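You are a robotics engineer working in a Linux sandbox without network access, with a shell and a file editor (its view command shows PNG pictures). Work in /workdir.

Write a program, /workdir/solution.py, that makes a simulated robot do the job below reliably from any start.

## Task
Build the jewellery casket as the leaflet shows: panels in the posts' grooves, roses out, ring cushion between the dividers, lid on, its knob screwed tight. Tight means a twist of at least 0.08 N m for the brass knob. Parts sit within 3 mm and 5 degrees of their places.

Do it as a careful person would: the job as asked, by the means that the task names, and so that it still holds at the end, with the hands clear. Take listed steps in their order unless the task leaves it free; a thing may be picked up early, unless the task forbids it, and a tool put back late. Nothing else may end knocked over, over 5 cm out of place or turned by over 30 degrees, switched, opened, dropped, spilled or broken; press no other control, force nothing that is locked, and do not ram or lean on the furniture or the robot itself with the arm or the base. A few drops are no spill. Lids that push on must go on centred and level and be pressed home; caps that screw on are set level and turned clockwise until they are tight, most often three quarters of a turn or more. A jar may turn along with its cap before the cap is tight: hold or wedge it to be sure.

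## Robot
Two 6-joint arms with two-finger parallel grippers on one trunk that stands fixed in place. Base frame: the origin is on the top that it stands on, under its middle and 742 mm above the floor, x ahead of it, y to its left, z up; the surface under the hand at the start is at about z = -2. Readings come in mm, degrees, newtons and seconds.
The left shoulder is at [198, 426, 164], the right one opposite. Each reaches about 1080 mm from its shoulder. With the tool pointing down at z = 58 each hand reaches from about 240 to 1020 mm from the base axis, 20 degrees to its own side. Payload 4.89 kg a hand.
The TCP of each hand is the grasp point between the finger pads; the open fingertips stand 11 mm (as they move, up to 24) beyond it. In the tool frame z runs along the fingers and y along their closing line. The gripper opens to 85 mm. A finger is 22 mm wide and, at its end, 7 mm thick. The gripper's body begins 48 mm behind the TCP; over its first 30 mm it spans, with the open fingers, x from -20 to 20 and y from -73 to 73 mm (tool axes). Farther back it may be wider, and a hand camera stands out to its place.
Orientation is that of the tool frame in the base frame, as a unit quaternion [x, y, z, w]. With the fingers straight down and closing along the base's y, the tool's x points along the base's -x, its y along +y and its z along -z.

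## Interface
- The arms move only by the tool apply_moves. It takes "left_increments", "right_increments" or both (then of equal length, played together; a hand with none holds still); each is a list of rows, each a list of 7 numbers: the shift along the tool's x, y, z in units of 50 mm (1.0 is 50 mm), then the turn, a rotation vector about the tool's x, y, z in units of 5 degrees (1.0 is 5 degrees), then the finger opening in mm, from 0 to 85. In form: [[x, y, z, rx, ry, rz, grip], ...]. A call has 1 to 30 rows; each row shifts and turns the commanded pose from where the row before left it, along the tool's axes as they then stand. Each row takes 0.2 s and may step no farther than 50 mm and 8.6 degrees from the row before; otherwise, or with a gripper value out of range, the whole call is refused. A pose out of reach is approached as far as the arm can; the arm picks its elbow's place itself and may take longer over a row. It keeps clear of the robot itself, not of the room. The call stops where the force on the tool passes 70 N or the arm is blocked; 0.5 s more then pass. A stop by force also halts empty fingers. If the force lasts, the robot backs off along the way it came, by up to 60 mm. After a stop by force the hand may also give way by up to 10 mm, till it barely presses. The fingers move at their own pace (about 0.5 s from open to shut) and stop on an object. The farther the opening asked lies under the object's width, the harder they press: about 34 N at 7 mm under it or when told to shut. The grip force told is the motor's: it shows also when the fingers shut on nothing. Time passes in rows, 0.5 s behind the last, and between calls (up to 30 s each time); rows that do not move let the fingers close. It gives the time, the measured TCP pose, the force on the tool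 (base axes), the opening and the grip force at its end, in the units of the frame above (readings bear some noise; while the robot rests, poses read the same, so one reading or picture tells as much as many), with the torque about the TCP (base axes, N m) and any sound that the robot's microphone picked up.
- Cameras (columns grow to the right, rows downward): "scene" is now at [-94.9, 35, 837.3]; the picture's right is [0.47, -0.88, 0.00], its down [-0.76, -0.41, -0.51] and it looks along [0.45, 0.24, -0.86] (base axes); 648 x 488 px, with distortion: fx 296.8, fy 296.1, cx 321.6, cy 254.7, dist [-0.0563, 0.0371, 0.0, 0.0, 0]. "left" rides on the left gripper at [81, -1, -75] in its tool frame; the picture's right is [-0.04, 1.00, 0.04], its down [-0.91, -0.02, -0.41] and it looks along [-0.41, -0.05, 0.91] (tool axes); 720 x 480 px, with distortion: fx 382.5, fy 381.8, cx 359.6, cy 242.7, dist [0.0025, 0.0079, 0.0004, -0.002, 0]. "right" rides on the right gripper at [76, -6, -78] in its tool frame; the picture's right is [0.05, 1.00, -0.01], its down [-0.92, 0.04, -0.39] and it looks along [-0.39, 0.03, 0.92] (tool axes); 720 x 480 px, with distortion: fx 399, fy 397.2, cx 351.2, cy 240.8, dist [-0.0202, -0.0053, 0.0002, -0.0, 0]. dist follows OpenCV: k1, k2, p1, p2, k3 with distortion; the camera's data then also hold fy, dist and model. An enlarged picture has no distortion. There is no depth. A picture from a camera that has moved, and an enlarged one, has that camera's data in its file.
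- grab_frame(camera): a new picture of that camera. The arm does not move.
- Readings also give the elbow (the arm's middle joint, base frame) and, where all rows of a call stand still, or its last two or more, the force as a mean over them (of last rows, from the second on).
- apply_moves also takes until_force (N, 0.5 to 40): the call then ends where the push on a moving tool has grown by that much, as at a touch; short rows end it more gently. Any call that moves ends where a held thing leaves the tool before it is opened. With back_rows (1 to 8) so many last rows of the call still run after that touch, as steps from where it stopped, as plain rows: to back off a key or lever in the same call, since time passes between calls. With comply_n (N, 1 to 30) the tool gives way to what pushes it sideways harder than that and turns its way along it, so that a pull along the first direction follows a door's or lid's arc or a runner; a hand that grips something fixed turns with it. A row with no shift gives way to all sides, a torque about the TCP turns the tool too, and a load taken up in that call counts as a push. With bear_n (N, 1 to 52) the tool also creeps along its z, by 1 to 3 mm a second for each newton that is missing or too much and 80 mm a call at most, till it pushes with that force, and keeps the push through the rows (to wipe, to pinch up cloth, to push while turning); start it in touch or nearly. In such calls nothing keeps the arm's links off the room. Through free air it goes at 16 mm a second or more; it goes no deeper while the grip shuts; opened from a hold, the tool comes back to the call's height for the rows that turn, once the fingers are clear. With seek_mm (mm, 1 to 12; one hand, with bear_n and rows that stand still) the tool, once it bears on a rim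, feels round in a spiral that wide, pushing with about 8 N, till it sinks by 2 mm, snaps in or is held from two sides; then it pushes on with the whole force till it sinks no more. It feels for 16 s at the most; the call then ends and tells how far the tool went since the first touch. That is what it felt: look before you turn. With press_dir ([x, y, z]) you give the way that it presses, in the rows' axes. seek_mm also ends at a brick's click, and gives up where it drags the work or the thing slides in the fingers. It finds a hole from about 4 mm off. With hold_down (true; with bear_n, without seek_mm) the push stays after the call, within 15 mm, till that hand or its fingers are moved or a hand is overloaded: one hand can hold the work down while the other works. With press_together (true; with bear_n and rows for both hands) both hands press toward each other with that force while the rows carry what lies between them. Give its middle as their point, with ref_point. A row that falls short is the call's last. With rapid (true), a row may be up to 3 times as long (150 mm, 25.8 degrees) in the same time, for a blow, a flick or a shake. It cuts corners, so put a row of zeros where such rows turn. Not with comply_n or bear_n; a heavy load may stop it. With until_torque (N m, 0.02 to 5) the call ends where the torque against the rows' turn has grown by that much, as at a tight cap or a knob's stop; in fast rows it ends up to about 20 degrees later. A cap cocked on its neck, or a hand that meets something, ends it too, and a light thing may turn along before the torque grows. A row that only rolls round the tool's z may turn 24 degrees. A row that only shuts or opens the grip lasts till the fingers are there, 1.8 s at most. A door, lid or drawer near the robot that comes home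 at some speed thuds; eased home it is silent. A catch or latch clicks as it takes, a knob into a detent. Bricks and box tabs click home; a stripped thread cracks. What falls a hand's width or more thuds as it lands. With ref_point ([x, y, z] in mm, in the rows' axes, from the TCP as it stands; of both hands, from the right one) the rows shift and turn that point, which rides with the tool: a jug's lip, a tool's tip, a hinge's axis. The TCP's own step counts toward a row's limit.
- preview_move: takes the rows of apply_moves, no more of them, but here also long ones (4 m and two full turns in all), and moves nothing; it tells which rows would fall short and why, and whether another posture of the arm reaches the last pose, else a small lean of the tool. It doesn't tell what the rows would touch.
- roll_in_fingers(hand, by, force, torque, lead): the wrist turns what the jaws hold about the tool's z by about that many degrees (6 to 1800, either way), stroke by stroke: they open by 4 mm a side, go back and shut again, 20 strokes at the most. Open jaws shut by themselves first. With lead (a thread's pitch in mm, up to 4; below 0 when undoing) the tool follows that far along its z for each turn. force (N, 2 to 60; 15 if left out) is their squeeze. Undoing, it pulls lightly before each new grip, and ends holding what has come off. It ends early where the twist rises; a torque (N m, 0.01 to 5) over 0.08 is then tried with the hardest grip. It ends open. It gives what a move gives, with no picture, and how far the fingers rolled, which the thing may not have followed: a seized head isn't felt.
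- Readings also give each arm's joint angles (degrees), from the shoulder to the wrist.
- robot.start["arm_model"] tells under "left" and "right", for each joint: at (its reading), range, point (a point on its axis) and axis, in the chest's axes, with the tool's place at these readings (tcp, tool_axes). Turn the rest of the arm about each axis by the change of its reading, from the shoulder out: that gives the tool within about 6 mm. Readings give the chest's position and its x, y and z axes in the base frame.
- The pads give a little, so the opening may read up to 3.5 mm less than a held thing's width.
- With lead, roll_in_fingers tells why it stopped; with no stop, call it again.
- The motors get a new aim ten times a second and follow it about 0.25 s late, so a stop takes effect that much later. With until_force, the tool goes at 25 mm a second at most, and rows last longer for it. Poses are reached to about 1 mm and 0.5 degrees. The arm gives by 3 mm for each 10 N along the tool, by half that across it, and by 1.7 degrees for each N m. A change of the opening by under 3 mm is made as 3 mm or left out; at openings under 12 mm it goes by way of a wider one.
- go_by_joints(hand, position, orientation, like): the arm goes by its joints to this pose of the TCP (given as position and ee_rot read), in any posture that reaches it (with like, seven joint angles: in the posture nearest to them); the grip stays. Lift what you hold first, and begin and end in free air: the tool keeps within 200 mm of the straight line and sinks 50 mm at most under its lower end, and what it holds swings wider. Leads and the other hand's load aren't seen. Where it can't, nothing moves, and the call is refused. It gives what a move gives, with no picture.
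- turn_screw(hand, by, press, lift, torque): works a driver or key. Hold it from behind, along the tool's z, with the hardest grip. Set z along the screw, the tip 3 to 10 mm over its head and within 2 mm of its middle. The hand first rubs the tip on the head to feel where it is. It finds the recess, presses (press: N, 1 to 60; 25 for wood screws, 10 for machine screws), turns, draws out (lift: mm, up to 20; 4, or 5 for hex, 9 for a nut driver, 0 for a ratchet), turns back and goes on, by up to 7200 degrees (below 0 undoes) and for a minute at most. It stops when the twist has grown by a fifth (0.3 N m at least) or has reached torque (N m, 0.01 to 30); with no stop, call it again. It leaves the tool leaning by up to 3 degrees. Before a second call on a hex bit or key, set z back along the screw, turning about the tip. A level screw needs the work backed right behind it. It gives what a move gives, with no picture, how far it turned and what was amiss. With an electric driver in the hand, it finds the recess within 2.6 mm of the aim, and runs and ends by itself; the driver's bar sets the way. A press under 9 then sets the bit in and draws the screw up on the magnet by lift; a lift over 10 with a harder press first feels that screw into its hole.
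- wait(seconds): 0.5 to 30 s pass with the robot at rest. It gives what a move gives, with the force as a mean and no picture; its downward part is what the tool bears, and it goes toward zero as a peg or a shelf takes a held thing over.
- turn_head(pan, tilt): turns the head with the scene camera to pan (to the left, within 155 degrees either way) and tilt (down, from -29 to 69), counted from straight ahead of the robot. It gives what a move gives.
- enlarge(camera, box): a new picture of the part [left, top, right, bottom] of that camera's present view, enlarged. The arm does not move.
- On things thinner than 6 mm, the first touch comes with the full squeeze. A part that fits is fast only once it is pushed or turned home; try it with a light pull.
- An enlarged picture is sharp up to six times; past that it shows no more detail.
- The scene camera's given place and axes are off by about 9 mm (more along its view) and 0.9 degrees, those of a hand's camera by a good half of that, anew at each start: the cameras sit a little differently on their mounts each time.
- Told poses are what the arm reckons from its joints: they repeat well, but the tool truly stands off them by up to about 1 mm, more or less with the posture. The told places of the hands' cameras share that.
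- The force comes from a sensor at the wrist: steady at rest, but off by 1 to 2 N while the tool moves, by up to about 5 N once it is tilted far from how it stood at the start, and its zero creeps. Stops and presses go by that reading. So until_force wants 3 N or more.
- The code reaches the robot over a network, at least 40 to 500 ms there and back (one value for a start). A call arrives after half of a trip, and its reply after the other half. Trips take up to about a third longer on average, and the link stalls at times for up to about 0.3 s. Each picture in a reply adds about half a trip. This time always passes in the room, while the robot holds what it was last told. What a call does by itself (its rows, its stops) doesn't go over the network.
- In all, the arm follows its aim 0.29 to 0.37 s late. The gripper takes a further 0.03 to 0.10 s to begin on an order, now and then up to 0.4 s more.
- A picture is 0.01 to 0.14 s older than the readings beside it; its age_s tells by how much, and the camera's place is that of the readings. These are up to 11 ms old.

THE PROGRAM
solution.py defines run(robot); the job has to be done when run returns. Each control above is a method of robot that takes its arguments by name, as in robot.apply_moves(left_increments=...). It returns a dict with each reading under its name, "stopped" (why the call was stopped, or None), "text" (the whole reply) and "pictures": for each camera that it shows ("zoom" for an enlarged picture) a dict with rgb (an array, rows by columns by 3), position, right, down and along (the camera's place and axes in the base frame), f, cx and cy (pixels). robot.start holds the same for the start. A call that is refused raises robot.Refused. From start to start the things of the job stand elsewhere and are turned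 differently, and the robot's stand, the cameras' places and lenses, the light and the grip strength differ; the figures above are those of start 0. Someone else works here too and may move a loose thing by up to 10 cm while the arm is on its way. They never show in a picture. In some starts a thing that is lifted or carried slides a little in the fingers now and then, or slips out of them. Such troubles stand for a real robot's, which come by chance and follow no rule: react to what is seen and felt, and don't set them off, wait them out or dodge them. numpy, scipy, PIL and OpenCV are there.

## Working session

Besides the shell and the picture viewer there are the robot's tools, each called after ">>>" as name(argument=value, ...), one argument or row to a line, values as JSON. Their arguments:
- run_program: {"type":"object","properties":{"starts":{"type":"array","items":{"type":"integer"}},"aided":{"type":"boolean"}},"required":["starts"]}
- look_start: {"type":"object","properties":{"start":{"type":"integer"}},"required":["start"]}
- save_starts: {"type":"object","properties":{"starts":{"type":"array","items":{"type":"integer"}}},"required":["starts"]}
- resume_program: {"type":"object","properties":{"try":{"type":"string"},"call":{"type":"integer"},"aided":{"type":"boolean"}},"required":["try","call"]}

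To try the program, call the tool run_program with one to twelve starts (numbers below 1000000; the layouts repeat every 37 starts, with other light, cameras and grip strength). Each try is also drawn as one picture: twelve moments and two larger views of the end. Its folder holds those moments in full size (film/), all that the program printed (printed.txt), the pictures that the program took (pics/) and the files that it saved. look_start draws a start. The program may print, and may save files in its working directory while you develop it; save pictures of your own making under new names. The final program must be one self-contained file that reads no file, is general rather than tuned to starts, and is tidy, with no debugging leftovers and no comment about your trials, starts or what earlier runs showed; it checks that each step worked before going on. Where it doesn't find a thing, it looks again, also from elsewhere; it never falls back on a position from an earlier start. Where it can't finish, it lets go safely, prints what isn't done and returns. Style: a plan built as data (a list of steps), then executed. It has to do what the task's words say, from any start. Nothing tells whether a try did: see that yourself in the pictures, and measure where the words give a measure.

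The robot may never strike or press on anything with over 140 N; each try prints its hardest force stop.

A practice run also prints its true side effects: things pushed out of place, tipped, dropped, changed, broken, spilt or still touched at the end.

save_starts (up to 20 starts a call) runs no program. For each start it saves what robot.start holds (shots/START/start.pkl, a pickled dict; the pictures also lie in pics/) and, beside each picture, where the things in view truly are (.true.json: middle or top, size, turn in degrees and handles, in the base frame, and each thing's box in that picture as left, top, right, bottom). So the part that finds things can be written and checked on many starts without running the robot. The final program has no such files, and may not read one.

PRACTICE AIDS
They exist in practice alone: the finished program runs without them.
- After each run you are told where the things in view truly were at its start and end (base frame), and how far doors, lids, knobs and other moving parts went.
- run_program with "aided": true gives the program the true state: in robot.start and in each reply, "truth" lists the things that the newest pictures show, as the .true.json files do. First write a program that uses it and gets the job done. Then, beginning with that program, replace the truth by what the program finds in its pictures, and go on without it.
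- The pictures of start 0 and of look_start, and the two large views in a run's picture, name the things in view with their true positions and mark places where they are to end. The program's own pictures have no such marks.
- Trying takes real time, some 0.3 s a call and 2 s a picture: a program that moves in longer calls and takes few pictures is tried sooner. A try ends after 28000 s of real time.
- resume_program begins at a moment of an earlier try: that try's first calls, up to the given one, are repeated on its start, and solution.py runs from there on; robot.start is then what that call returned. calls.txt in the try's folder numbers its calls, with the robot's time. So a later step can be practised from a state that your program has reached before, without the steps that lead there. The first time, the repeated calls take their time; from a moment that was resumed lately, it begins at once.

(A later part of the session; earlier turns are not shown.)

```bash
cd /workdir && ls && wc -l src/* && cat src/50_arm.py
```

```text
dev
pics
runs
shots
solution.py
src
src_v1
src_v2
src_v3
src_v4
src_v5
src_v6
start0
tools
view
   166 src/10_geometry.py
   237 src/20_kit.py
   204 src/30_vision.py
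   222 src/40_finding.py
   122 src/45_fallen.py
   203 src/50_arm.py
   462 src/60_bench.py
   559 src/70_builder.py
  2175 total
# ---------------------------------------------------------------------------- the arm

WRIST, SIDE_STEP, KNUCKLE = 242.0, 134.0, 100.0    # links from the TCP back to the forearm
WIDE_OPEN = 85.0
REST = {"left": (380, 180, 256), "right": (400, 0, 256)}    # where a hand waits, from its shoulder


def line(start, goal, step, twist=7.0):
    """Evenly spaced poses after start, up to goal."""
    six = six_of(inverse(start) @ goal)
    count = int(np.ceil(max(length(six[:3]) / step, length(six[3:]) / twist, 1e-6)))
    return [start @ motion(six * n / count) for n in range(1, count + 1)]


def backed(tool, height):
    """The tool moved up by about this much without its fingers sweeping what lies between them."""
    return shift(*height * unit(Z - tool[2, 1] * tool[:3, 1])) @ tool


class Arm:
    """One arm with its camera. aim is the pose that the robot was last told to take."""

    def __init__(self, robot, side):
        start = robot.start
        self.robot, self.side = robot, side
        self.handedness = 1 if side == "left" else -1
        self.shoulder = np.add(start["arm_model"][side]["point"][0], start["chest position"])
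        self.read(start)
        self.aim, self.asked = self.pose, min(self.opening, WIDE_OPEN)
        told = View(start["pictures"][side], None, self.opening).told
        self.lens = Lens(inverse(self.pose) @ told, np.eye(4))

    def read(self, reply):
        self.pose = shift(*reply[self.side + "_position"])
        self.pose[:3, :3] = Rotation.from_quat(reply[self.side + "_ee_rot"]).as_matrix()
        self.force = np.array(reply[self.side + "_ft_force"], float)
        self.moment = np.array(reply[self.side + "_moment"], float)  #DEV
        self.opening = float(reply[self.side + "_gripper_width"])
        self.stopped = reply["stopped"]

    def neutral(self, position, direction):
        """The tool pose that points this way with the last joint in the middle of its range."""
        wrist = position - WRIST * unit(direction) - self.shoulder
        aside = np.degrees(np.arcsin(min(1.0, SIDE_STEP / length(wrist[:2]))))
        across = turn(Z, heading(wrist) + self.handedness * aside)[:3, 1]
        return frame(position, direction, np.cross(across, direction))

    def roll(self, pose):
        return heading((inverse(self.neutral(pose[:3, 3], pose[:3, 2])) @ pose)[:3, 0])

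    def reaches(self, pose):
        """Whether the arm can take this pose, clear of its own base and of the trunk."""
        wrist = carry(pose, -WRIST * Z)
        knuckle = wrist + KNUCKLE * self.neutral(pose[:3, 3], pose[:3, 2])[:3, 0]
        camera = carry(pose, (95, 0, -85)) - self.shoulder
        return (length((wrist - self.shoulder)[:2]) > 215 and 202 < length(knuckle - self.shoulder) < 790
                and knuckle[2] > 125 and min(length(wrist[:2]), length(knuckle[:2])) > 70
                and abs(self.roll(pose)) < 168 and length([*camera[:2], max(camera[2], 0)]) > 150)

    def strain(self, points):
        """How far these points lie from the middle of the arm's range."""
        return np.abs(length((points - self.shoulder)[..., :2]) - 520)

    def arc(self, start, goal, step, twist):
        """Poses from start to goal that swing round the shoulder and keep the last joint in range."""
        ends = []
        for pose in (start, goal):
            x, y, z = pose[:3, 3] - self.shoulder
            ends.append(np.r_[heading((x, y)), np.hypot(x, y), z, self.roll(pose), pose[:3, 2]])
        fine = [self.neutral(self.shoulder + carry(turn(Z, swing), (radius, 0, z)), way) @ turn(Z, roll)
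                for swing, radius, z, roll, *way in np.linspace(*ends, 241)]
        efforts = [max(np.divide(apart(a, b), (step, twist))) for a, b in zip(fine[::8], fine[8::8])]
        total = np.r_[0, np.cumsum(efforts)]
        marks = np.linspace(0, total[-1], int(total[-1]) + 2)[1:-1]
        return [fine[round(8 * np.interp(mark, total, range(len(total))))] for mark in marks] + [goal]

    def rows(self, poses):
        steps = [six_of(inverse(a) @ b) for a, b in zip([self.aim] + poses, poses)]
        return [[*map(float, six / (50, 50, 50, 5, 5, 5)), float(self.asked)] for six in steps]

    def can_follow(self, poses):
        some = poses[::-(len(poses) // 30 + 1)][::-1]
        text = self.robot.preview_move(**{self.side + "_increments": self.rows(some)})["text"]
        if "every row is in reach" not in text: log("preview", P(poses[-1]), text[:400])  #DEV
        return "every row is in reach" in text

    def can_reach(self, pose):
        """Whether the robot itself finds that the hand can come down to this pose, and a little past it."""
        start, end = (raised(each, 250 - each[2, 3]) for each in (self.aim, pose))
        past = shift(*3 * unit(self.shoulder[:2] - pose[:2, 3]), -4) @ pose
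        return self.can_follow([start] + self.arc(start, end, 100.0, 25.0) + line(end, past, 40.0))

    def follow(self, poses, **guard):
        """Moves through the poses; tells whether the guard (until_force or until_torque) ended it."""
        poses = [pose for a, b in zip([self.aim] + poses, poses) for pose in line(a, b, 49.0, 8.5)]
        for first in range(0, len(poses), 30):
            some = poses[first:first + 30]
            self.read(self.robot.apply_moves(**{self.side + "_increments": self.rows(some)}, **guard))
            self.aim = self.pose if self.stopped else trued(some[-1])
            if self.stopped and guard and "asked" in self.stopped:
                return True
            if self.stopped:
                raise Trouble("the arm stopped: " + self.stopped)
        return False

    def is_at(self, goal):
        distance, angle = apart(self.pose, goal)
        return distance < 4 and angle < 2

    def fly(self, poses):
        """Moves through free air and comes to rest."""
        goal = poses[-1]
        for _ in range(2):
            self.follow(poses + [goal] * 2)
            if self.is_at(goal):
                self.aim = goal @ motion(six_of(inverse(goal) @ self.pose) / 2)
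                return
            log("SHORT", six_of(inverse(goal) @ self.pose))  #DEV
            self.aim, poses = self.pose, line(self.pose, goal, 10.0)
            if len(poses) > 2:
                break
        raise Trouble("the hand fell short of its aim")

    def glide(self, goal, step=25.0):
        self.fly(line(self.aim, goal, step))

    def rise(self, height, step=15.0):
        self.glide(raised(self.aim, height), step)

    def park(self):
        """Goes up as far as it can, and over to its resting place."""
        rest = self.neutral(self.shoulder + REST[self.side], -Z)
        for height in (rest[2, 3], 320, 240):
            above = raised(self.aim, height - self.aim[2, 3])
            path = line(self.aim, above, 40.0) + self.arc(above, rest, 40.0, 8.0)
            if self.can_follow(path):
                return self.fly(path)
        raise Trouble(f"the {self.side} hand finds no way back")

    def feel(self, goal, force, step):
        """Moves toward the goal; tells whether this much force stopped it on the way."""
        self.aim = self.pose
        start = self.pose  #DEV
        touched = self.follow(line(self.aim, goal, step, step / 2), until_force=force)
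        self.aim = self.pose
        log("feel %.1f of %.1f" % (start[2, 3] - self.pose[2, 3], start[2, 3] - goal[2, 3]), touched, force, self.force, self.moment @ self.pose[:3, :3], six_of(inverse(goal) @ self.pose)[[0, 1, 4, 5]])  #DEV
        if not touched and not self.is_at(goal):
            raise Trouble("the hand fell short of its aim")
        return touched

    def twist(self, pivot, degrees, torque):
        """Turns about the upright line through the pivot; tells whether this much torque stopped it."""
        self.aim = self.pose
        steps = np.linspace(0, degrees, int(abs(degrees)) + 2)[1:]
        start = self.pose  #DEV
        stopped = self.follow([twisted(self.pose, pivot, step) for step in steps], until_torque=torque)
        log("twist %.1f of %.1f" % (apart(start, self.pose)[1], degrees), stopped, self.force, self.moment)  #DEV
        return stopped

    def screw(self, degrees, torque, lead):
        """Turns what lies between the fingers clockwise; tells whether this much torque stopped it."""
        self.read(self.robot.roll_in_fingers(hand=self.side, by=degrees, torque=torque, lead=lead))
        log("screw", six_of(inverse(self.aim) @ self.pose), self.force, self.opening)  #DEV
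        self.aim, self.asked = self.pose, min(self.opening, WIDE_OPEN)
        if self.stopped and "asked" not in self.stopped:
            raise Trouble("the turning stopped: " + self.stopped)
        return bool(self.stopped)

    def settle(self, goal, miss):
        """Comes to rest at the goal so closely that miss(pose) is below one, if it can.

        The joints stick in small moves, so each try is a hop that stirs them all."""
        neutral = self.neutral(goal[:3, 3], goal[:3, 2])
        hop = shift(z=8) @ neutral @ motion((0, 0, 0, 1.0, 0, 1.8)) @ inverse(neutral)
        for tries in range(1, 12):
            self.follow([hop @ goal] * 2 + [goal] * 2)
            self.aim = goal @ motion(six_of(inverse(goal) @ self.pose) / min(tries + 0.5, 4))
            if miss(self.pose) < 0.9 + tries / 15:
                break
        log("settle", tries, "%.2f" % miss(self.pose), six_of(inverse(goal) @ self.pose))  #DEV

    def grip(self, opening):
        self.asked = float(np.clip(opening, 0, WIDE_OPEN))
        self.follow([self.aim] * 3)

    def clasp(self, width):
        """Closes the fingers; tells whether they hold a thing of this width."""
        self.grip(width - 9)
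        log("gripped", self.opening, self.force)  #DEV
        return max(width - 5.0, 2.0) < self.opening < width + 2.0

    def look(self):
        picture = self.robot.grab_frame(camera=self.side)["pictures"][self.side]
        return View(picture, self.lens, self.opening)

    def zoom(self, view, points):
        """An enlarged picture of these points in the present view."""
        pixels = np.clip(view.project(points), 0, view.size)
        low, high = pixels.min(0) - 12, pixels.max(0) + 12
        half = np.clip(((high - low) / view.size).max(), 1 / 6, 1) * view.size / 2
        middle = np.clip((low + high) / 2, half, view.size - half)
        box = [int(round(edge)) for edge in (*(middle - half), *(middle + half))]
        return View(self.robot.enlarge(camera=self.side, box=box)["pictures"]["zoom"], self.lens, self.opening)
```

```bash
cd /workdir && cat src/70_builder.py | head -400
```

```text
# ---------------------------------------------------------------------------- the work

OVERVIEWS = ((30, 30, 135), (30, 30, 180), (0, -80, 100), (130, 130, 135), (150, -100, 160))
CALIBRATION_VIEWS = (    # yaw, pitch and roll of the tool, distance, and the aim point on the lid
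    (0, 0, 0, 290, 0, 0), (0, 12, 0, 300, -115, 0), (0, 12, 0, 300, 90, -50), (0, 0, 0, 190, 0, 0),
    (0, 24, 0, 230, 0, 0), (0, -15, 0, 240, 0, 0), (0, 10, 22, 235, 0, 0), (0, 10, -22, 235, 0, 0),
    (-60, 0, 0, 225, 0, 0), (-120, 0, 0, 250, 0, 0), (60, 0, 0, 225, 0, 0), (120, 0, 0, 250, 0, 0))
SURVEY_VIEWS = (    # places over the board from which the camera looks straight down
    [(220, y) for y in (60, -40, -130)] + [(80, y) for y in (-130, -40, 60)]
    + [(-80, y) for y in (60, -40, -150)] + [(-225, y) for y in range(-160, 91, 50)])
PECKS = 14
TIGHT, PITCH = 0.14, 0.8    # the knob's torque in N m, and its thread
STROKE, SPELLS = 260, 18    # the knob is turned in spells of so many degrees
MEETING = np.array([480.0, 0.0, 300.0])    # where one hand passes a part to the other
SLIDE = 8.0    # how far a part may have slid out of the fingers unseen


class Builder:
    """Does the plan's steps with the left arm; the right one only helps to stand up fallen parts."""

    def __init__(self, robot):
        self.robot = robot
        self.left, self.right = Arm(robot, "left"), Arm(robot, "right")
        self.arm = self.left    # the arm at work
        self.troubles = 0
        self.bench = None
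        self.held = None    # the part in the fingers
        self.hold = None    # its pose in the tool's frame
        self.grasp = None   # how it was taken
        self.origin = None  # where it was taken from

    # -- moving about

    def way_to(self, goal):
        """A path up, across and down to the goal, as low as is safe; None if there is none."""
        arm, bench = self.arm, self.bench
        points = hand_points(round(max(arm.opening, arm.asked)))
        if self.held:
            skin = self.held.at(self.hold).hull().skin(8)
            points = np.vstack([points, skin, skin + SLIDE * Z])
        obstacles = []
        if bench:
            obstacles = [part.hull() for part in bench.parts(self.held)] + bench.fittings + bench.surroundings
        step, twist = (20.0, 4.0) if self.held else (40.0, 8.0)
        for height in max(arm.aim[2, 3], goal[2, 3]) + np.arange(0, 200, 15):
            start, end = (raised(pose, height - pose[2, 3]) for pose in (arm.aim, goal))
            if all(clearance(carry(pose, points), obstacles) > 9 for pose in [start] + arm.arc(start, end, 14.0, 7.0)):
                path = line(arm.aim, start, step) + arm.arc(start, end, step, twist) + line(end, goal, step)
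                if arm.can_follow(path):
                    return path
        return None

    def travel(self, goal):
        if not (path := self.way_to(goal)):
            raise Trouble("the hand finds no free way")
        self.arm.fly(path)

    def look_at(self, point, yaw, distance, pitch=0.0, roll=0.0):
        """A picture of the point from about this side and distance."""
        arm = self.arm
        tool = pointing_down((0, 0, 0), yaw) @ turn(Y, pitch) @ turn(X, roll)
        outward = unit(np.cross(Z, point - arm.shoulder))
        obstacles = self.bench.boxes() + self.bench.surroundings if self.bench else []
        for farther, lean, swing in itertools.product((0, 50, 100), (0, 10, 20), (0, 25, -25)):
            leaning = turn(outward, lean) @ turn(Z, swing) @ tool
            pose = shift(*point - carry(leaning @ arm.lens.mount, Z * (distance + farther))) @ leaning
            free = arm.reaches(pose) and clearance(carry(pose, hand_points(round(arm.asked))), obstacles) > 12
            if free and (path := self.way_to(pose)):
                arm.fly(path)
                return arm.look()
        raise Trouble("the camera cannot be brought there")

    def close_up(self, view, part):
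        return self.arm.zoom(view, part.hull().grown(3.0).corners())

    # -- getting to know the bench

    def park_right_arm(self):
        self.arm = self.left
        self.right.park()

    def find_bench(self):
        """Finds the work board and the plinth on it, unless they are known."""
        if self.bench:
            return
        board, lid = self.overview()
        self.bench = Bench(board, lid.shape.scale)
        self.bench.loose = [lid]
        try:
            lid = self.calibrate_camera(lid)
            board = self.locate_plinth(raised(board, (lid.pose - board)[2, 3] - LID_REST + 2), lid.shape.scale)
        finally:
            self.bench = None
        self.bench = Bench(board, lid.shape.scale)

    def overview(self):
        """Roughly, the plinth's pose and the lid, seen from high above where the head faces."""
        arm, head = self.arm, self.robot.start["pictures"]["scene"]
        gaze = np.array(head["position"]) - np.multiply(head["along"], head["position"][2] / head["along"][2])
        arm.asked, scale = 0.0, 0.97
        for x, y, yaw in np.roll(OVERVIEWS, -self.troubles, 0):
            middle = find_board(self.look_at(gaze + (x, y, 0), yaw, 560, pitch=24))
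            if middle is None:
                continue
            if carry(inverse(middle), arm.shoulder)[1] > 0:
                middle = middle @ turn(Z, 180)
            views = [self.look_at(carry(middle, (x, 130, 0)), heading(-middle[:3, 1]), 480, 24) for x in (0, 120)]
            plinth = find_plinth(Chart(middle, (380, 330), 2.0), views, scale)
            if plinth is None:
                continue
            known = Part("plinth", shape_of("plinth", scale), plinth).boxes()
            lid = find_lid(Chart(raised(plinth, LID_REST), (820, 480), 3.0), views, scale, known)
            if lid is not None:
                log("board", P(plinth), P(lid))  #DEV
                return plinth, Part("lid", shape_of("lid", scale), lid)
        raise Trouble("the plinth and the lid are not to be seen")

    def calibrate_camera(self, lid):
        """Finds the camera's true place on the hand from the lid's inlay; gives the lid in its true size."""
        board, sightings = self.bench.board, []
        for yaw, pitch, roll, distance, x, y in CALIBRATION_VIEWS:
            view = self.look_at(lid.top + board[:3, :2] @ (x, y), self.bench.front + yaw, distance, pitch, roll)
            if sighting := sight_inlay(lid, view):
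                sightings.append(sighting)
        if len(sightings) < len(CALIBRATION_VIEWS) - 2 - self.troubles:
            raise Trouble("the lid's inlay was lost from view")
        correction, pose, scale, errors = calibrate(lid, sightings)
        log("calibration", six_of(correction), P(pose), scale, errors)  #DEV
        if errors.max() > 1.0:
            raise Trouble("the pictures of the lid do not agree")
        self.arm.lens.correction = correction
        return Part("lid", shape_of("lid", scale), pose)

    def locate_plinth(self, near, scale):
        views = [self.look_at(carry(near, DECK * Z), self.bench.front + yaw, 250, 10) for yaw in (70, 0, -70)]
        plinth = Part("plinth", shape_of("plinth", scale), find_plinth(Chart(near, (340, 300)), views, scale))
        if plinth.pose is None:
            raise Trouble("the plinth was lost from view")
        fits = [fit_edges(plinth.at(raised(plinth.pose, z)), views, (), (4, 4, 6, 0.02, 0.02, 3), (3.0, 1.5, 0.8, 0.4))
                for z in (-3, 0, 3)]
        fit = max(fits)
        log("plinth", P(fit.pose), [round(f.score, 2) for f in fits], fit.worst, fit.pose[2, 3] - near[2, 3])  #DEV
        if fit.score < 0.4:
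            raise Trouble("the plinth cannot be measured")
        return fit.pose

    def survey(self):
        """Looks the whole board over: first for the parts where they were, then for the missing ones."""
        bench, self.arm.asked = self.bench, 0.0
        aside = (0, 20, -20)[self.troubles % 3]
        views = [self.look_at(carry(bench.board, (x + aside, y + aside, 0)), bench.front, 280, 24)
                 for x, y in SURVEY_VIEWS]
        checkpoint(self, "survey", views)  #DEV
        bench.update(views)
        log("survey", [part.kind for part in bench.loose])  #DEV

    def measure(self, part, views, slack, windows=(2.5, 1.2, 0.6, 0.3), least=0.35):
        """The part's pose by these views."""
        fit = fit_edges(part, views, self.bench.boxes(part), slack, windows)
        log("measure", part.kind, "%.2f %.2f" % (fit.score, fit.worst), six_of(inverse(part.pose) @ fit.pose), P(fit.pose))  #DEV
        if fit.worst < least and fit.score < least + 0.3:
            raise Trouble(f"the {part.kind} is not where it was thought to be")
        return fit.pose

    # -- taking and leaving

    def reach_for(self, part, tool):
        if self.arm.feel(tool, 4.0, 2.5) and apart(self.arm.pose, tool)[0] > 2:
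            raise Trouble(f"the fingers met something on their way to the {part.kind}")

    def pick(self, part, grasp):
        arm = self.arm
        arm.asked, self.grasp = max(60.0, grasp.opening), grasp
        tool = part.pose @ grasp.pose
        yaw = heading(tool[:3, 0]) + (90 if arm.roll(tool) > 0 else -90)
        views = [self.close_up(self.look_at(part.middle, yaw, 200), part)]
        self.travel(backed(tool, 60))
        views.append(self.close_up(arm.look(), part))
        standing = part.tilt < 1.5 and abs(part.pose[2, 3] - self.bench.board[2, 3]) < 2
        if standing:
            part.pose = frame([*part.pose[:2, 3], self.bench.board[2, 3]], Z, part.pose[:3, 0])
        slack = (4, 4, 0.1, 0.1, 0.1, 8) if standing else ANY_WAY
        part.pose = self.measure(part, views, slack, least=0.1)
        part.pose = self.measure(part, views[1:], np.minimum(slack, 0.4), (0.8, 0.4, 0.3))
        tool = part.pose @ grasp.pose
        arm.asked = grasp.opening
        arm.glide(backed(tool, 40), 10.0)
        arm.settle(backed(tool, 32), lambda pose: length((pose - backed(tool, 32))[:2, 3]) / 0.7)
        self.reach_for(part, tool)
        if not arm.clasp(grasp.width):
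            raise Trouble(f"the fingers did not close on the {part.kind}")
        squared = six_of(inverse(arm.pose) @ tool) * (1, 0, 1, 0, 1, 0)
        self.origin = part.pose
        self.held, self.hold = part, motion(squared) @ inverse(grasp.pose)
        if arm.feel(raised(arm.pose, 16), 5.0, 1.5):
            self.work_loose()

    def work_loose(self):
        """Frees the held part from a holder in which it is wedged, by rocking it under a light pull."""
        arm, part = self.arm, self.held
        askew = wrapped(4 * heading((inverse(self.bench.board) @ part.pose)[:3, 0])) / 4
        if part.kind == "post" and not part.fallen and abs(askew) < 15:
            arm.twist(part.middle, -askew, 0.25)
            if not arm.feel(raised(arm.pose, 16), 5.0, 1.5):
                return
        rocking = [self.hold @ turn((1.5, 2.0, 0), side) @ inverse(self.hold) for side in (1, 1, 0, -1, -1, 0)]
        for _ in range(16):
            pull = raised(arm.pose, 2.8)
            arm.follow([pull @ rock for rock in 2 * rocking] + [pull] * 2)
            log("rocked", (arm.pose @ self.hold - self.origin)[:3, 3], arm.force)  #DEV
            if not arm.feel(raised(arm.pose, 16), 5.0, 1.5):
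                raise Trouble(f"the {part.kind} was wedged and has to be gripped anew")
        self.let_go()
        raise Trouble(f"the {part.kind} is stuck")

    def check_hold(self, slack, windows):
        """Measures how the part lies in the fingers."""
        part, view = self.held, self.arm.look()
        part.pose = trued(view.tool @ self.hold)
        views = [view if part.kind == "lid" else self.close_up(view, part)]
        part.pose = self.measure(part, views, slack, windows, 0.5 if part.kind in BOARDS + ("post",) else 0.2)
        self.hold = trued(inverse(view.tool) @ part.pose)
        log("hold", six_of(self.hold @ self.grasp.pose))  #DEV

    def set_down(self, goal):
        arm, tool = self.arm, goal @ inverse(self.hold)
        self.travel(raised(tool, 25))
        if not arm.feel(raised(tool, 10), 4.0, 2.5) and not arm.feel(raised(tool, -8), 3.5, 0.7):
            raise Trouble(f"nothing bears the {self.held.kind}")
        self.held.pose = goal
        self.let_go()

    def put_aside(self, move):
        """Puts a part on a free spot of the board, where it can be gripped anew."""
        log("ASIDE", move.part.kind, P(move.part.pose), "pitch", move.grasp.pitch, "cost %.1f" % move.cost, P(move.goal))  #DEV
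        self.pick(move.part, move.grasp)
        self.set_down(move.goal)

    def hand_over(self, part, grasp):
        """Holds a part that lay flat upright in the air, where the right hand takes it from above
        and stands it on the board. Tells whether there is a way to do so with this grasp."""
        giver, taker, bench = self.left, self.right, self.bench
        outward = heading(MEETING - giver.shoulder) - heading(grasp.pose[:3, 2])
        shown = part.at(shift(*MEETING) @ turn(Z, outward))
        hand = [box.grown(1.0).moved(shown.pose @ grasp.pose) for box in HAND_BOXES + finger_boxes(grasp.opening)]
        move = best_of(taker, bench.moves_aside(taker, shown, bench.picks(taker, shown, hand)))
        if not move or not giver.reaches(shown.pose @ grasp.pose):
            return False
        log("HAND OVER", part.kind, P(part.pose), six_of(grasp.pose), six_of(move.grasp.pose), P(move.goal))  #DEV
        self.pick(part, grasp)
        self.travel(shown.pose @ inverse(self.hold))
        tool, taker.asked = shown.pose @ move.grasp.pose, move.grasp.opening
        taker.fly(taker.arc(taker.aim, raised(tool, 100), 40.0, 8.0))
        taker.glide(raised(tool, 35), 10.0)
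        if taker.feel(tool, 4.0, 2.5) or not taker.clasp(move.grasp.width):
            taker.grip(move.grasp.opening)
            taker.park()
            raise Trouble(f"the right hand did not get the {part.kind}")
        giver.grip(grasp.opening)
        self.arm, self.grasp, self.hold, self.origin = taker, move.grasp, inverse(move.grasp.pose), move.goal
        giver.glide(giver.aim @ shift(z=-60), 10.0)
        giver.park()
        self.set_down(move.goal)
        self.park_right_arm()
        return True

    def rescue(self, part):
        """Stands a fallen part up, or lays it out for that; tells whether there is a way to."""
        arm, bench = self.arm, self.bench
        checkpoint(self, "rescue " + part.kind)  #DEV
        if part.kind in ("post", "knob"):
            move = bench.way_up(arm, part)
        else:
            grasps = bench.picks(arm, part)
            move = best_of(arm, bench.moves_aside(arm, part, grasps))
            if grasps and not move:
                arm.park()
                return any(self.hand_over(part, grasp) for grasp in grasps[:8] if arm.can_reach(part.pose @ grasp.pose))
        if move:
            self.put_aside(move)
        return bool(move)

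    def stand_up(self):
        """Stands up the parts that lie or lean, the uppermost first, as far as there is room to."""
        bench = self.bench
        for _ in bench.seats:
            fallen = sorted((part for part in bench.loose if part.fallen), key=lambda part: -part.middle[2])
            if not (part := next(filter(self.rescue, fallen), None)):
                return
            bench.forget(part)
            self.survey()

    def let_go(self):
        arm = self.arm
        arm.grip(max(self.grasp.width + 9, arm.opening))
        log("opened", arm.opening, arm.force)  #DEV
        self.held = self.grasp = None
        arm.rise(45, 8.0)

    # -- putting in

    def sight_seat(self, move):
        """Measures the seat's guides with the hand turned as it will be with the part."""
        arm, bench, part = self.arm, self.bench, move.part
        guides = list(dict.fromkeys(guide for _, _, guide, _ in bench.contacts(move)))
        views = {guide: [] for guide in guides}
        tool = raised(move.goal @ move.grasp.pose, 110 if part.kind == "lid" else JOINTS[part.kind].above)
        arm.asked = WIDE_OPEN
        for back in (0, 70):
            self.travel(shift(*-back * unit(tool[:2, 0])) @ tool)
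            view = arm.look()
            for guide in guides:
                if guide is bench.plinth:
                    views[guide] += [view, self.close_up(view, part.at(move.goal))]
                elif len(outline(guide, view, bench.boxes(guide))[0]) > 25:
                    views[guide].append(self.close_up(view, guide) if guide.kind == "post" else view)
        if bench.plinth in guides:
            bench.move_casket(self.measure(bench.plinth, views.pop(bench.plinth), LEVEL, (1.5, 0.8, 0.4), 0.25))
        for guide in filter(views.get, views):
            guide.pose = self.measure(guide, views[guide], SEATED, (1.5, 0.8, 0.4, 0.3), 0.25)
        move.goal = bench.fitting_pose(move)

    def aim_part(self, pose):
        """Brings the held part to rest closely over the spot of this pose."""
        part = self.held
        corners = np.c_[SQUARE * part.size[:2] / 2, np.zeros(4)]
        tolerance = np.maximum(0.55 * np.array(JOINTS[part.kind].play), 0.25)

        def miss(tool):
            return np.abs((carry(inverse(pose) @ tool @ self.hold, corners) - corners)[:, :2] / tolerance).max()

        self.arm.settle(pose @ inverse(self.hold), miss)

    def gauge(self, pose):
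        """Stands the held part on the flat at this pose, to feel how far it has slid in the fingers."""
        arm, tool = self.arm, pose @ inverse(self.hold)
        arm.glide(raised(tool, 15), 5.0)
        if not arm.feel(raised(tool, -4), 3.0, 0.7):
            raise Trouble(f"nothing bears the {self.held.kind}")
        slid = (arm.pose - tool)[2, 3] + 0.5
        log("gauge", slid)  #DEV
        if slid > 1.2 or self.held.kind == "knob":
            self.hold = inverse(tool) @ raised(pose, -slid)
        arm.rise(12, 6.0)

    def enter(self, goal):
        """Pecks at the seat's mouth till the part's foot is in; gives the goal as it was felt."""
        arm, part = self.arm, self.held
        joint, span = JOINTS[part.kind], part.size[0]
        entry = joint.entry * self.bench.scale
        ends = {"long panel": (1, -1), "short panel": (1, -1), "divider": (1,)}.get(part.kind, (0,))
        mouths = [Mouth(joint.play) for _ in ends]
        for _ in range(PECKS):
            first, last = mouths[0].best(), mouths[-1].best()
            felt = goal @ shift(*(first + last) / 2) @ turn(Z, np.degrees((first - last)[1] / span))
            tipped = raised(felt, entry) @ turn(Y, np.degrees(joint.lead / span))
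            self.aim_part(raised(tipped, joint.lead / 2 + 2.5))
            unloaded = arm.force[2]
            deep = raised(tipped, ends[-1] * joint.lead / 2 - 3.2) @ inverse(self.hold)
            stopped = arm.feel(deep, joint.touch, 0.4)
            if not stopped and arm.force[2] - unloaded > 1.8 and joint.lead:
                raise Trouble(f"the {part.kind} has turned in the fingers")
            feet = carry(inverse(raised(goal, entry)) @ arm.pose @ self.hold, np.outer(ends, X) * span / 2)
            log("PECK", first, last, stopped, *feet)  #DEV
            for mouth, foot in zip(mouths, feet):
                entered = foot[2] < (-1.6 if part.kind == "knob" else -2.0) or not stopped
                mouth.learn(foot[:2], entered)
                if not entered:
                    break
            else:
                return felt
            arm.feel(raised(tipped, joint.lead / 2 + 2.5) @ inverse(self.hold), 10.0, 2.5)
        raise Trouble(f"the {part.kind} does not find its seat")

    def sink(self, pose, step):
        """Lowers the held part to this pose, past slight catches."""
        for force in (3.0, 3.5, 4.5, 6.0):
            if not self.arm.feel(pose @ inverse(self.hold), force, step):
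                return
        raise Trouble(f"the {self.held.kind} jams on its way down")

    def insert(self, move):
        arm, part = self.arm, move.part
        joint = JOINTS[part.kind]
        entry = joint.entry * self.bench.scale
        self.travel(raised(move.goal @ inverse(self.hold), joint.above))
        if part.kind in ("cushion", "lid"):
            self.check_hold((1, 1, 3, 0.4, 0.4, 0.5), (4.0, 2.0, 1.0, 0.5, 0.3))
        if joint.above > entry + 30:
            self.aim_part(raised(move.goal, joint.above))
            self.sink(raised(move.goal, entry + 15), 1.5)
        if part.kind not in ("cushion", "lid"):
            self.gauge(raised(move.goal, entry) @ shift(y=-4.5))
            slack = (1.5, 0.3, 0.05, 0.03, 0.05, 0.03) if part.kind in BOARDS else (1, 1, 0.1, 0.4, 0.4, 0.5)
            self.check_hold(slack, (1.5, 0.8, 0.4, 0.3))
        goal = part.pose = self.enter(move.goal)
        if part.kind == "knob":
            return
        if part.kind == "cushion":
            return self.sink(raised(goal, 9.5), 1.2)
```

```bash
cd /workdir && sed -n 400,560p src/70_builder.py
```

```text
            return self.sink(raised(goal, 9.5), 1.2)
        if part.kind in PANELS:
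            self.sink(raised(goal, entry - 14), 1.0)
        if entry > 10:
            self.sink(raised(goal, 4), 2.0)
        for force in (5.0, 7.0, 9.0):
            arm.feel(raised(goal, -4) @ inverse(self.hold), force, 0.8)
            left = (arm.pose @ self.hold - goal)[2, 3]
            log("home? left %.2f" % left, arm.opening)  #DEV
            if left < 2.0:
                return
        if left > min(entry / 2, SLIDE):
            raise Trouble(f"the {part.kind} does not go home")

    def press_home(self, part, force):
        """Presses on the middle of the part with the shut fingers."""
        arm = self.arm
        arm.grip(0)
        tool = frame(part.top + Z * tip_reach(0), -Z, arm.pose[:3, 0])
        home = self.bench.place_in(self.bench.seat_under(part), part.pose)
        self.travel(raised(tool, 35))
        arm.glide(raised(tool, 16), 10.0)
        arm.feel(raised(tool, (home - part.pose)[2, 3] - 3), force, 1.0)
        part.pose = raised(part.pose, (arm.pose - tool)[2, 3])
        log("pressed, left %.2f" % (arm.pose - tool)[2, 3])  #DEV
        arm.rise(45, 8.0)

    def look_over(self, part):
        """Measures the part from both sides where it has been left."""
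        self.arm.asked = WIDE_OPEN
        yaw = heading(self.arm.pose[:3, 0])
        views, close_ups = [], []
        for roll in (20, -20):
            views.append(self.look_at(part.middle, yaw, 210, 5, roll))
            close_ups.append(self.close_up(views[-1], part))
        part.pose = self.measure(part, close_ups, (3, 3, 1, 2, 1, 4), least=0.3)
        if part.kind not in ("lid", "knob"):
            self.bench.track(views, [self.bench.plinth.pose], (2.0, 1.0, 0.5))

    def install(self, kind):
        """Fills all the seats of this kind."""
        arm, bench = self.arm, self.bench
        while bench.free_seats(kind):
            checkpoint(self, kind)  #DEV
            parts = [part for part in bench.loose if part.kind == kind and not part.fallen]
            if not parts:
                raise Trouble(f"no {kind} stands ready")
            if part := next(filter(bench.seat_under, parts), None):
                self.travel(raised(arm.neutral(part.top, -Z), 70))
                self.look_over(part)
                if not bench.book(part):
                    self.press_home(part, 8.0)
                    self.look_over(part)
                if bench.book(part):
                    continue
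            move = bench.plan(arm, [part] if part else parts)
            log("MOVE", kind, P(move.part.pose), "pitch", move.grasp.pitch, "cost %.1f" % move.cost, P(move.goal), bool(move.seat))  #DEV
            if not move.seat:
                self.put_aside(move)
                continue
            self.sight_seat(move)
            self.pick(move.part, move.grasp)
            self.insert(move)
            if kind == "knob":
                move.part.pose, self.held = arm.pose @ self.hold, None
                arm.screw(STROKE, TIGHT, PITCH)
            self.let_go()
            if kind == "cushion":
                self.press_home(move.part, 4.0)
            self.look_over(move.part)
            if not bench.book(move.part):
                raise Trouble(f"the {kind} does not sit right")

    def tighten(self):
        """Screws the knob down, a few strokes at a time, and proves the torque by a slow last turn."""
        arm, (lid, knob) = self.arm, self.bench.placed("lid", "knob")
        self.grasp = next(grasps_of(knob))
        tool = arm.neutral(carry(knob.pose, self.grasp.pose[:3, 3]), -Z)
        gap = knob.pose[2, 3] - lid.top[2]
        arm.asked = self.grasp.opening
        self.travel(raised(tool, 45))
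        self.reach_for(knob, tool)
        for spell in range(1, SPELLS):
            if arm.screw(STROKE, TIGHT, PITCH):
                break
            arm.glide(raised(tool, -min(spell * PITCH * STROKE / 360, gap)))
        tight = arm.clasp(self.grasp.width) and arm.twist(arm.pose[:3, 3], -40, TIGHT)
        self.let_go()
        knob.pose = raised(knob.pose, -gap)
        self.look_over(knob)
        log("knob gap", gap, knob.pose[2, 3] - lid.top[2])  #DEV
        if not tight or knob.pose[2, 3] > lid.top[2] + 2:
            raise Trouble("the knob does not come tight")

    def free_hand(self):
        """Puts down what the hand still holds, and lifts the hand clear."""
        arm, bench, part = self.arm, self.bench, self.held
        if part and arm.clasp(self.grasp.width):
            try:
                caught = arm.feel(raised(arm.pose, JOINTS[part.kind].above), 6.0, 2.5)
                part.pose = arm.pose @ self.hold
                if not caught:
                    move = best_of(arm, bench.moves_aside(arm, part, [self.grasp]))
                    self.set_down(move.goal if move else self.origin)
            except Trouble:
                arm.feel(raised(arm.pose, bench.board[2, 3] - arm.pose[2, 3]), 3.0, 2.0)
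        if self.grasp:
            self.let_go()

    def withdraw(self):
        self.travel(self.arm.neutral(self.bench.middle[:3, 3] + 300 * Z, -Z))

    def give_up(self):
        for action in (self.free_hand, self.withdraw) if self.bench else ():
            try:
                action()
            except (Trouble, self.robot.Refused) as trouble:
                print(f"letting go: {trouble}")


PLAN = [
    ("free the hand", Builder.free_hand),
    ("park the right arm", Builder.park_right_arm),
    ("find the work board", Builder.find_bench),
    ("find the parts", Builder.survey),
    ("stand up what lies", Builder.stand_up),
    ("stand the posts in the plinth", Builder.install, "post"),
    ("slide the long panels into the grooves, roses out", Builder.install, "long panel"),
    ("slide the short panels into the grooves, roses out", Builder.install, "short panel"),
    ("stand the dividers in the lining", Builder.install, "divider"),
    ("lay the ring cushion between the dividers", Builder.install, "cushion"),
    ("put the lid on", Builder.install, "lid"),
    ("start the knob on its stud", Builder.install, "knob"),
    ("screw the knob tight", Builder.tighten),
    ("take the hand clear", Builder.withdraw),
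]
TRIES = 8


def run(robot):
    """Goes through the plan; after a trouble it begins anew, and what is done is passed over."""
    robot = Recorder(robot)  #DEV
    builder, tries, number = Builder(robot), [0] * len(PLAN), 0
    while number < len(PLAN):
        name, action, *arguments = PLAN[number]
        if skipped(builder, number, name): number += 1; continue  #DEV
        try:
            action(builder, *arguments)
            number += 1
        except (Trouble, robot.Refused) as trouble:
            log("TROUBLE", trouble)  #DEV
            print(f"{name}: {trouble}")
            builder.troubles += 1
            tries[number] += 1
            if tries[number] == TRIES:
                builder.give_up()
                print("Not done:", "; ".join(step[0] for step in PLAN[number:-1]))
                return
            number = 0
    print("The casket is built.")
```

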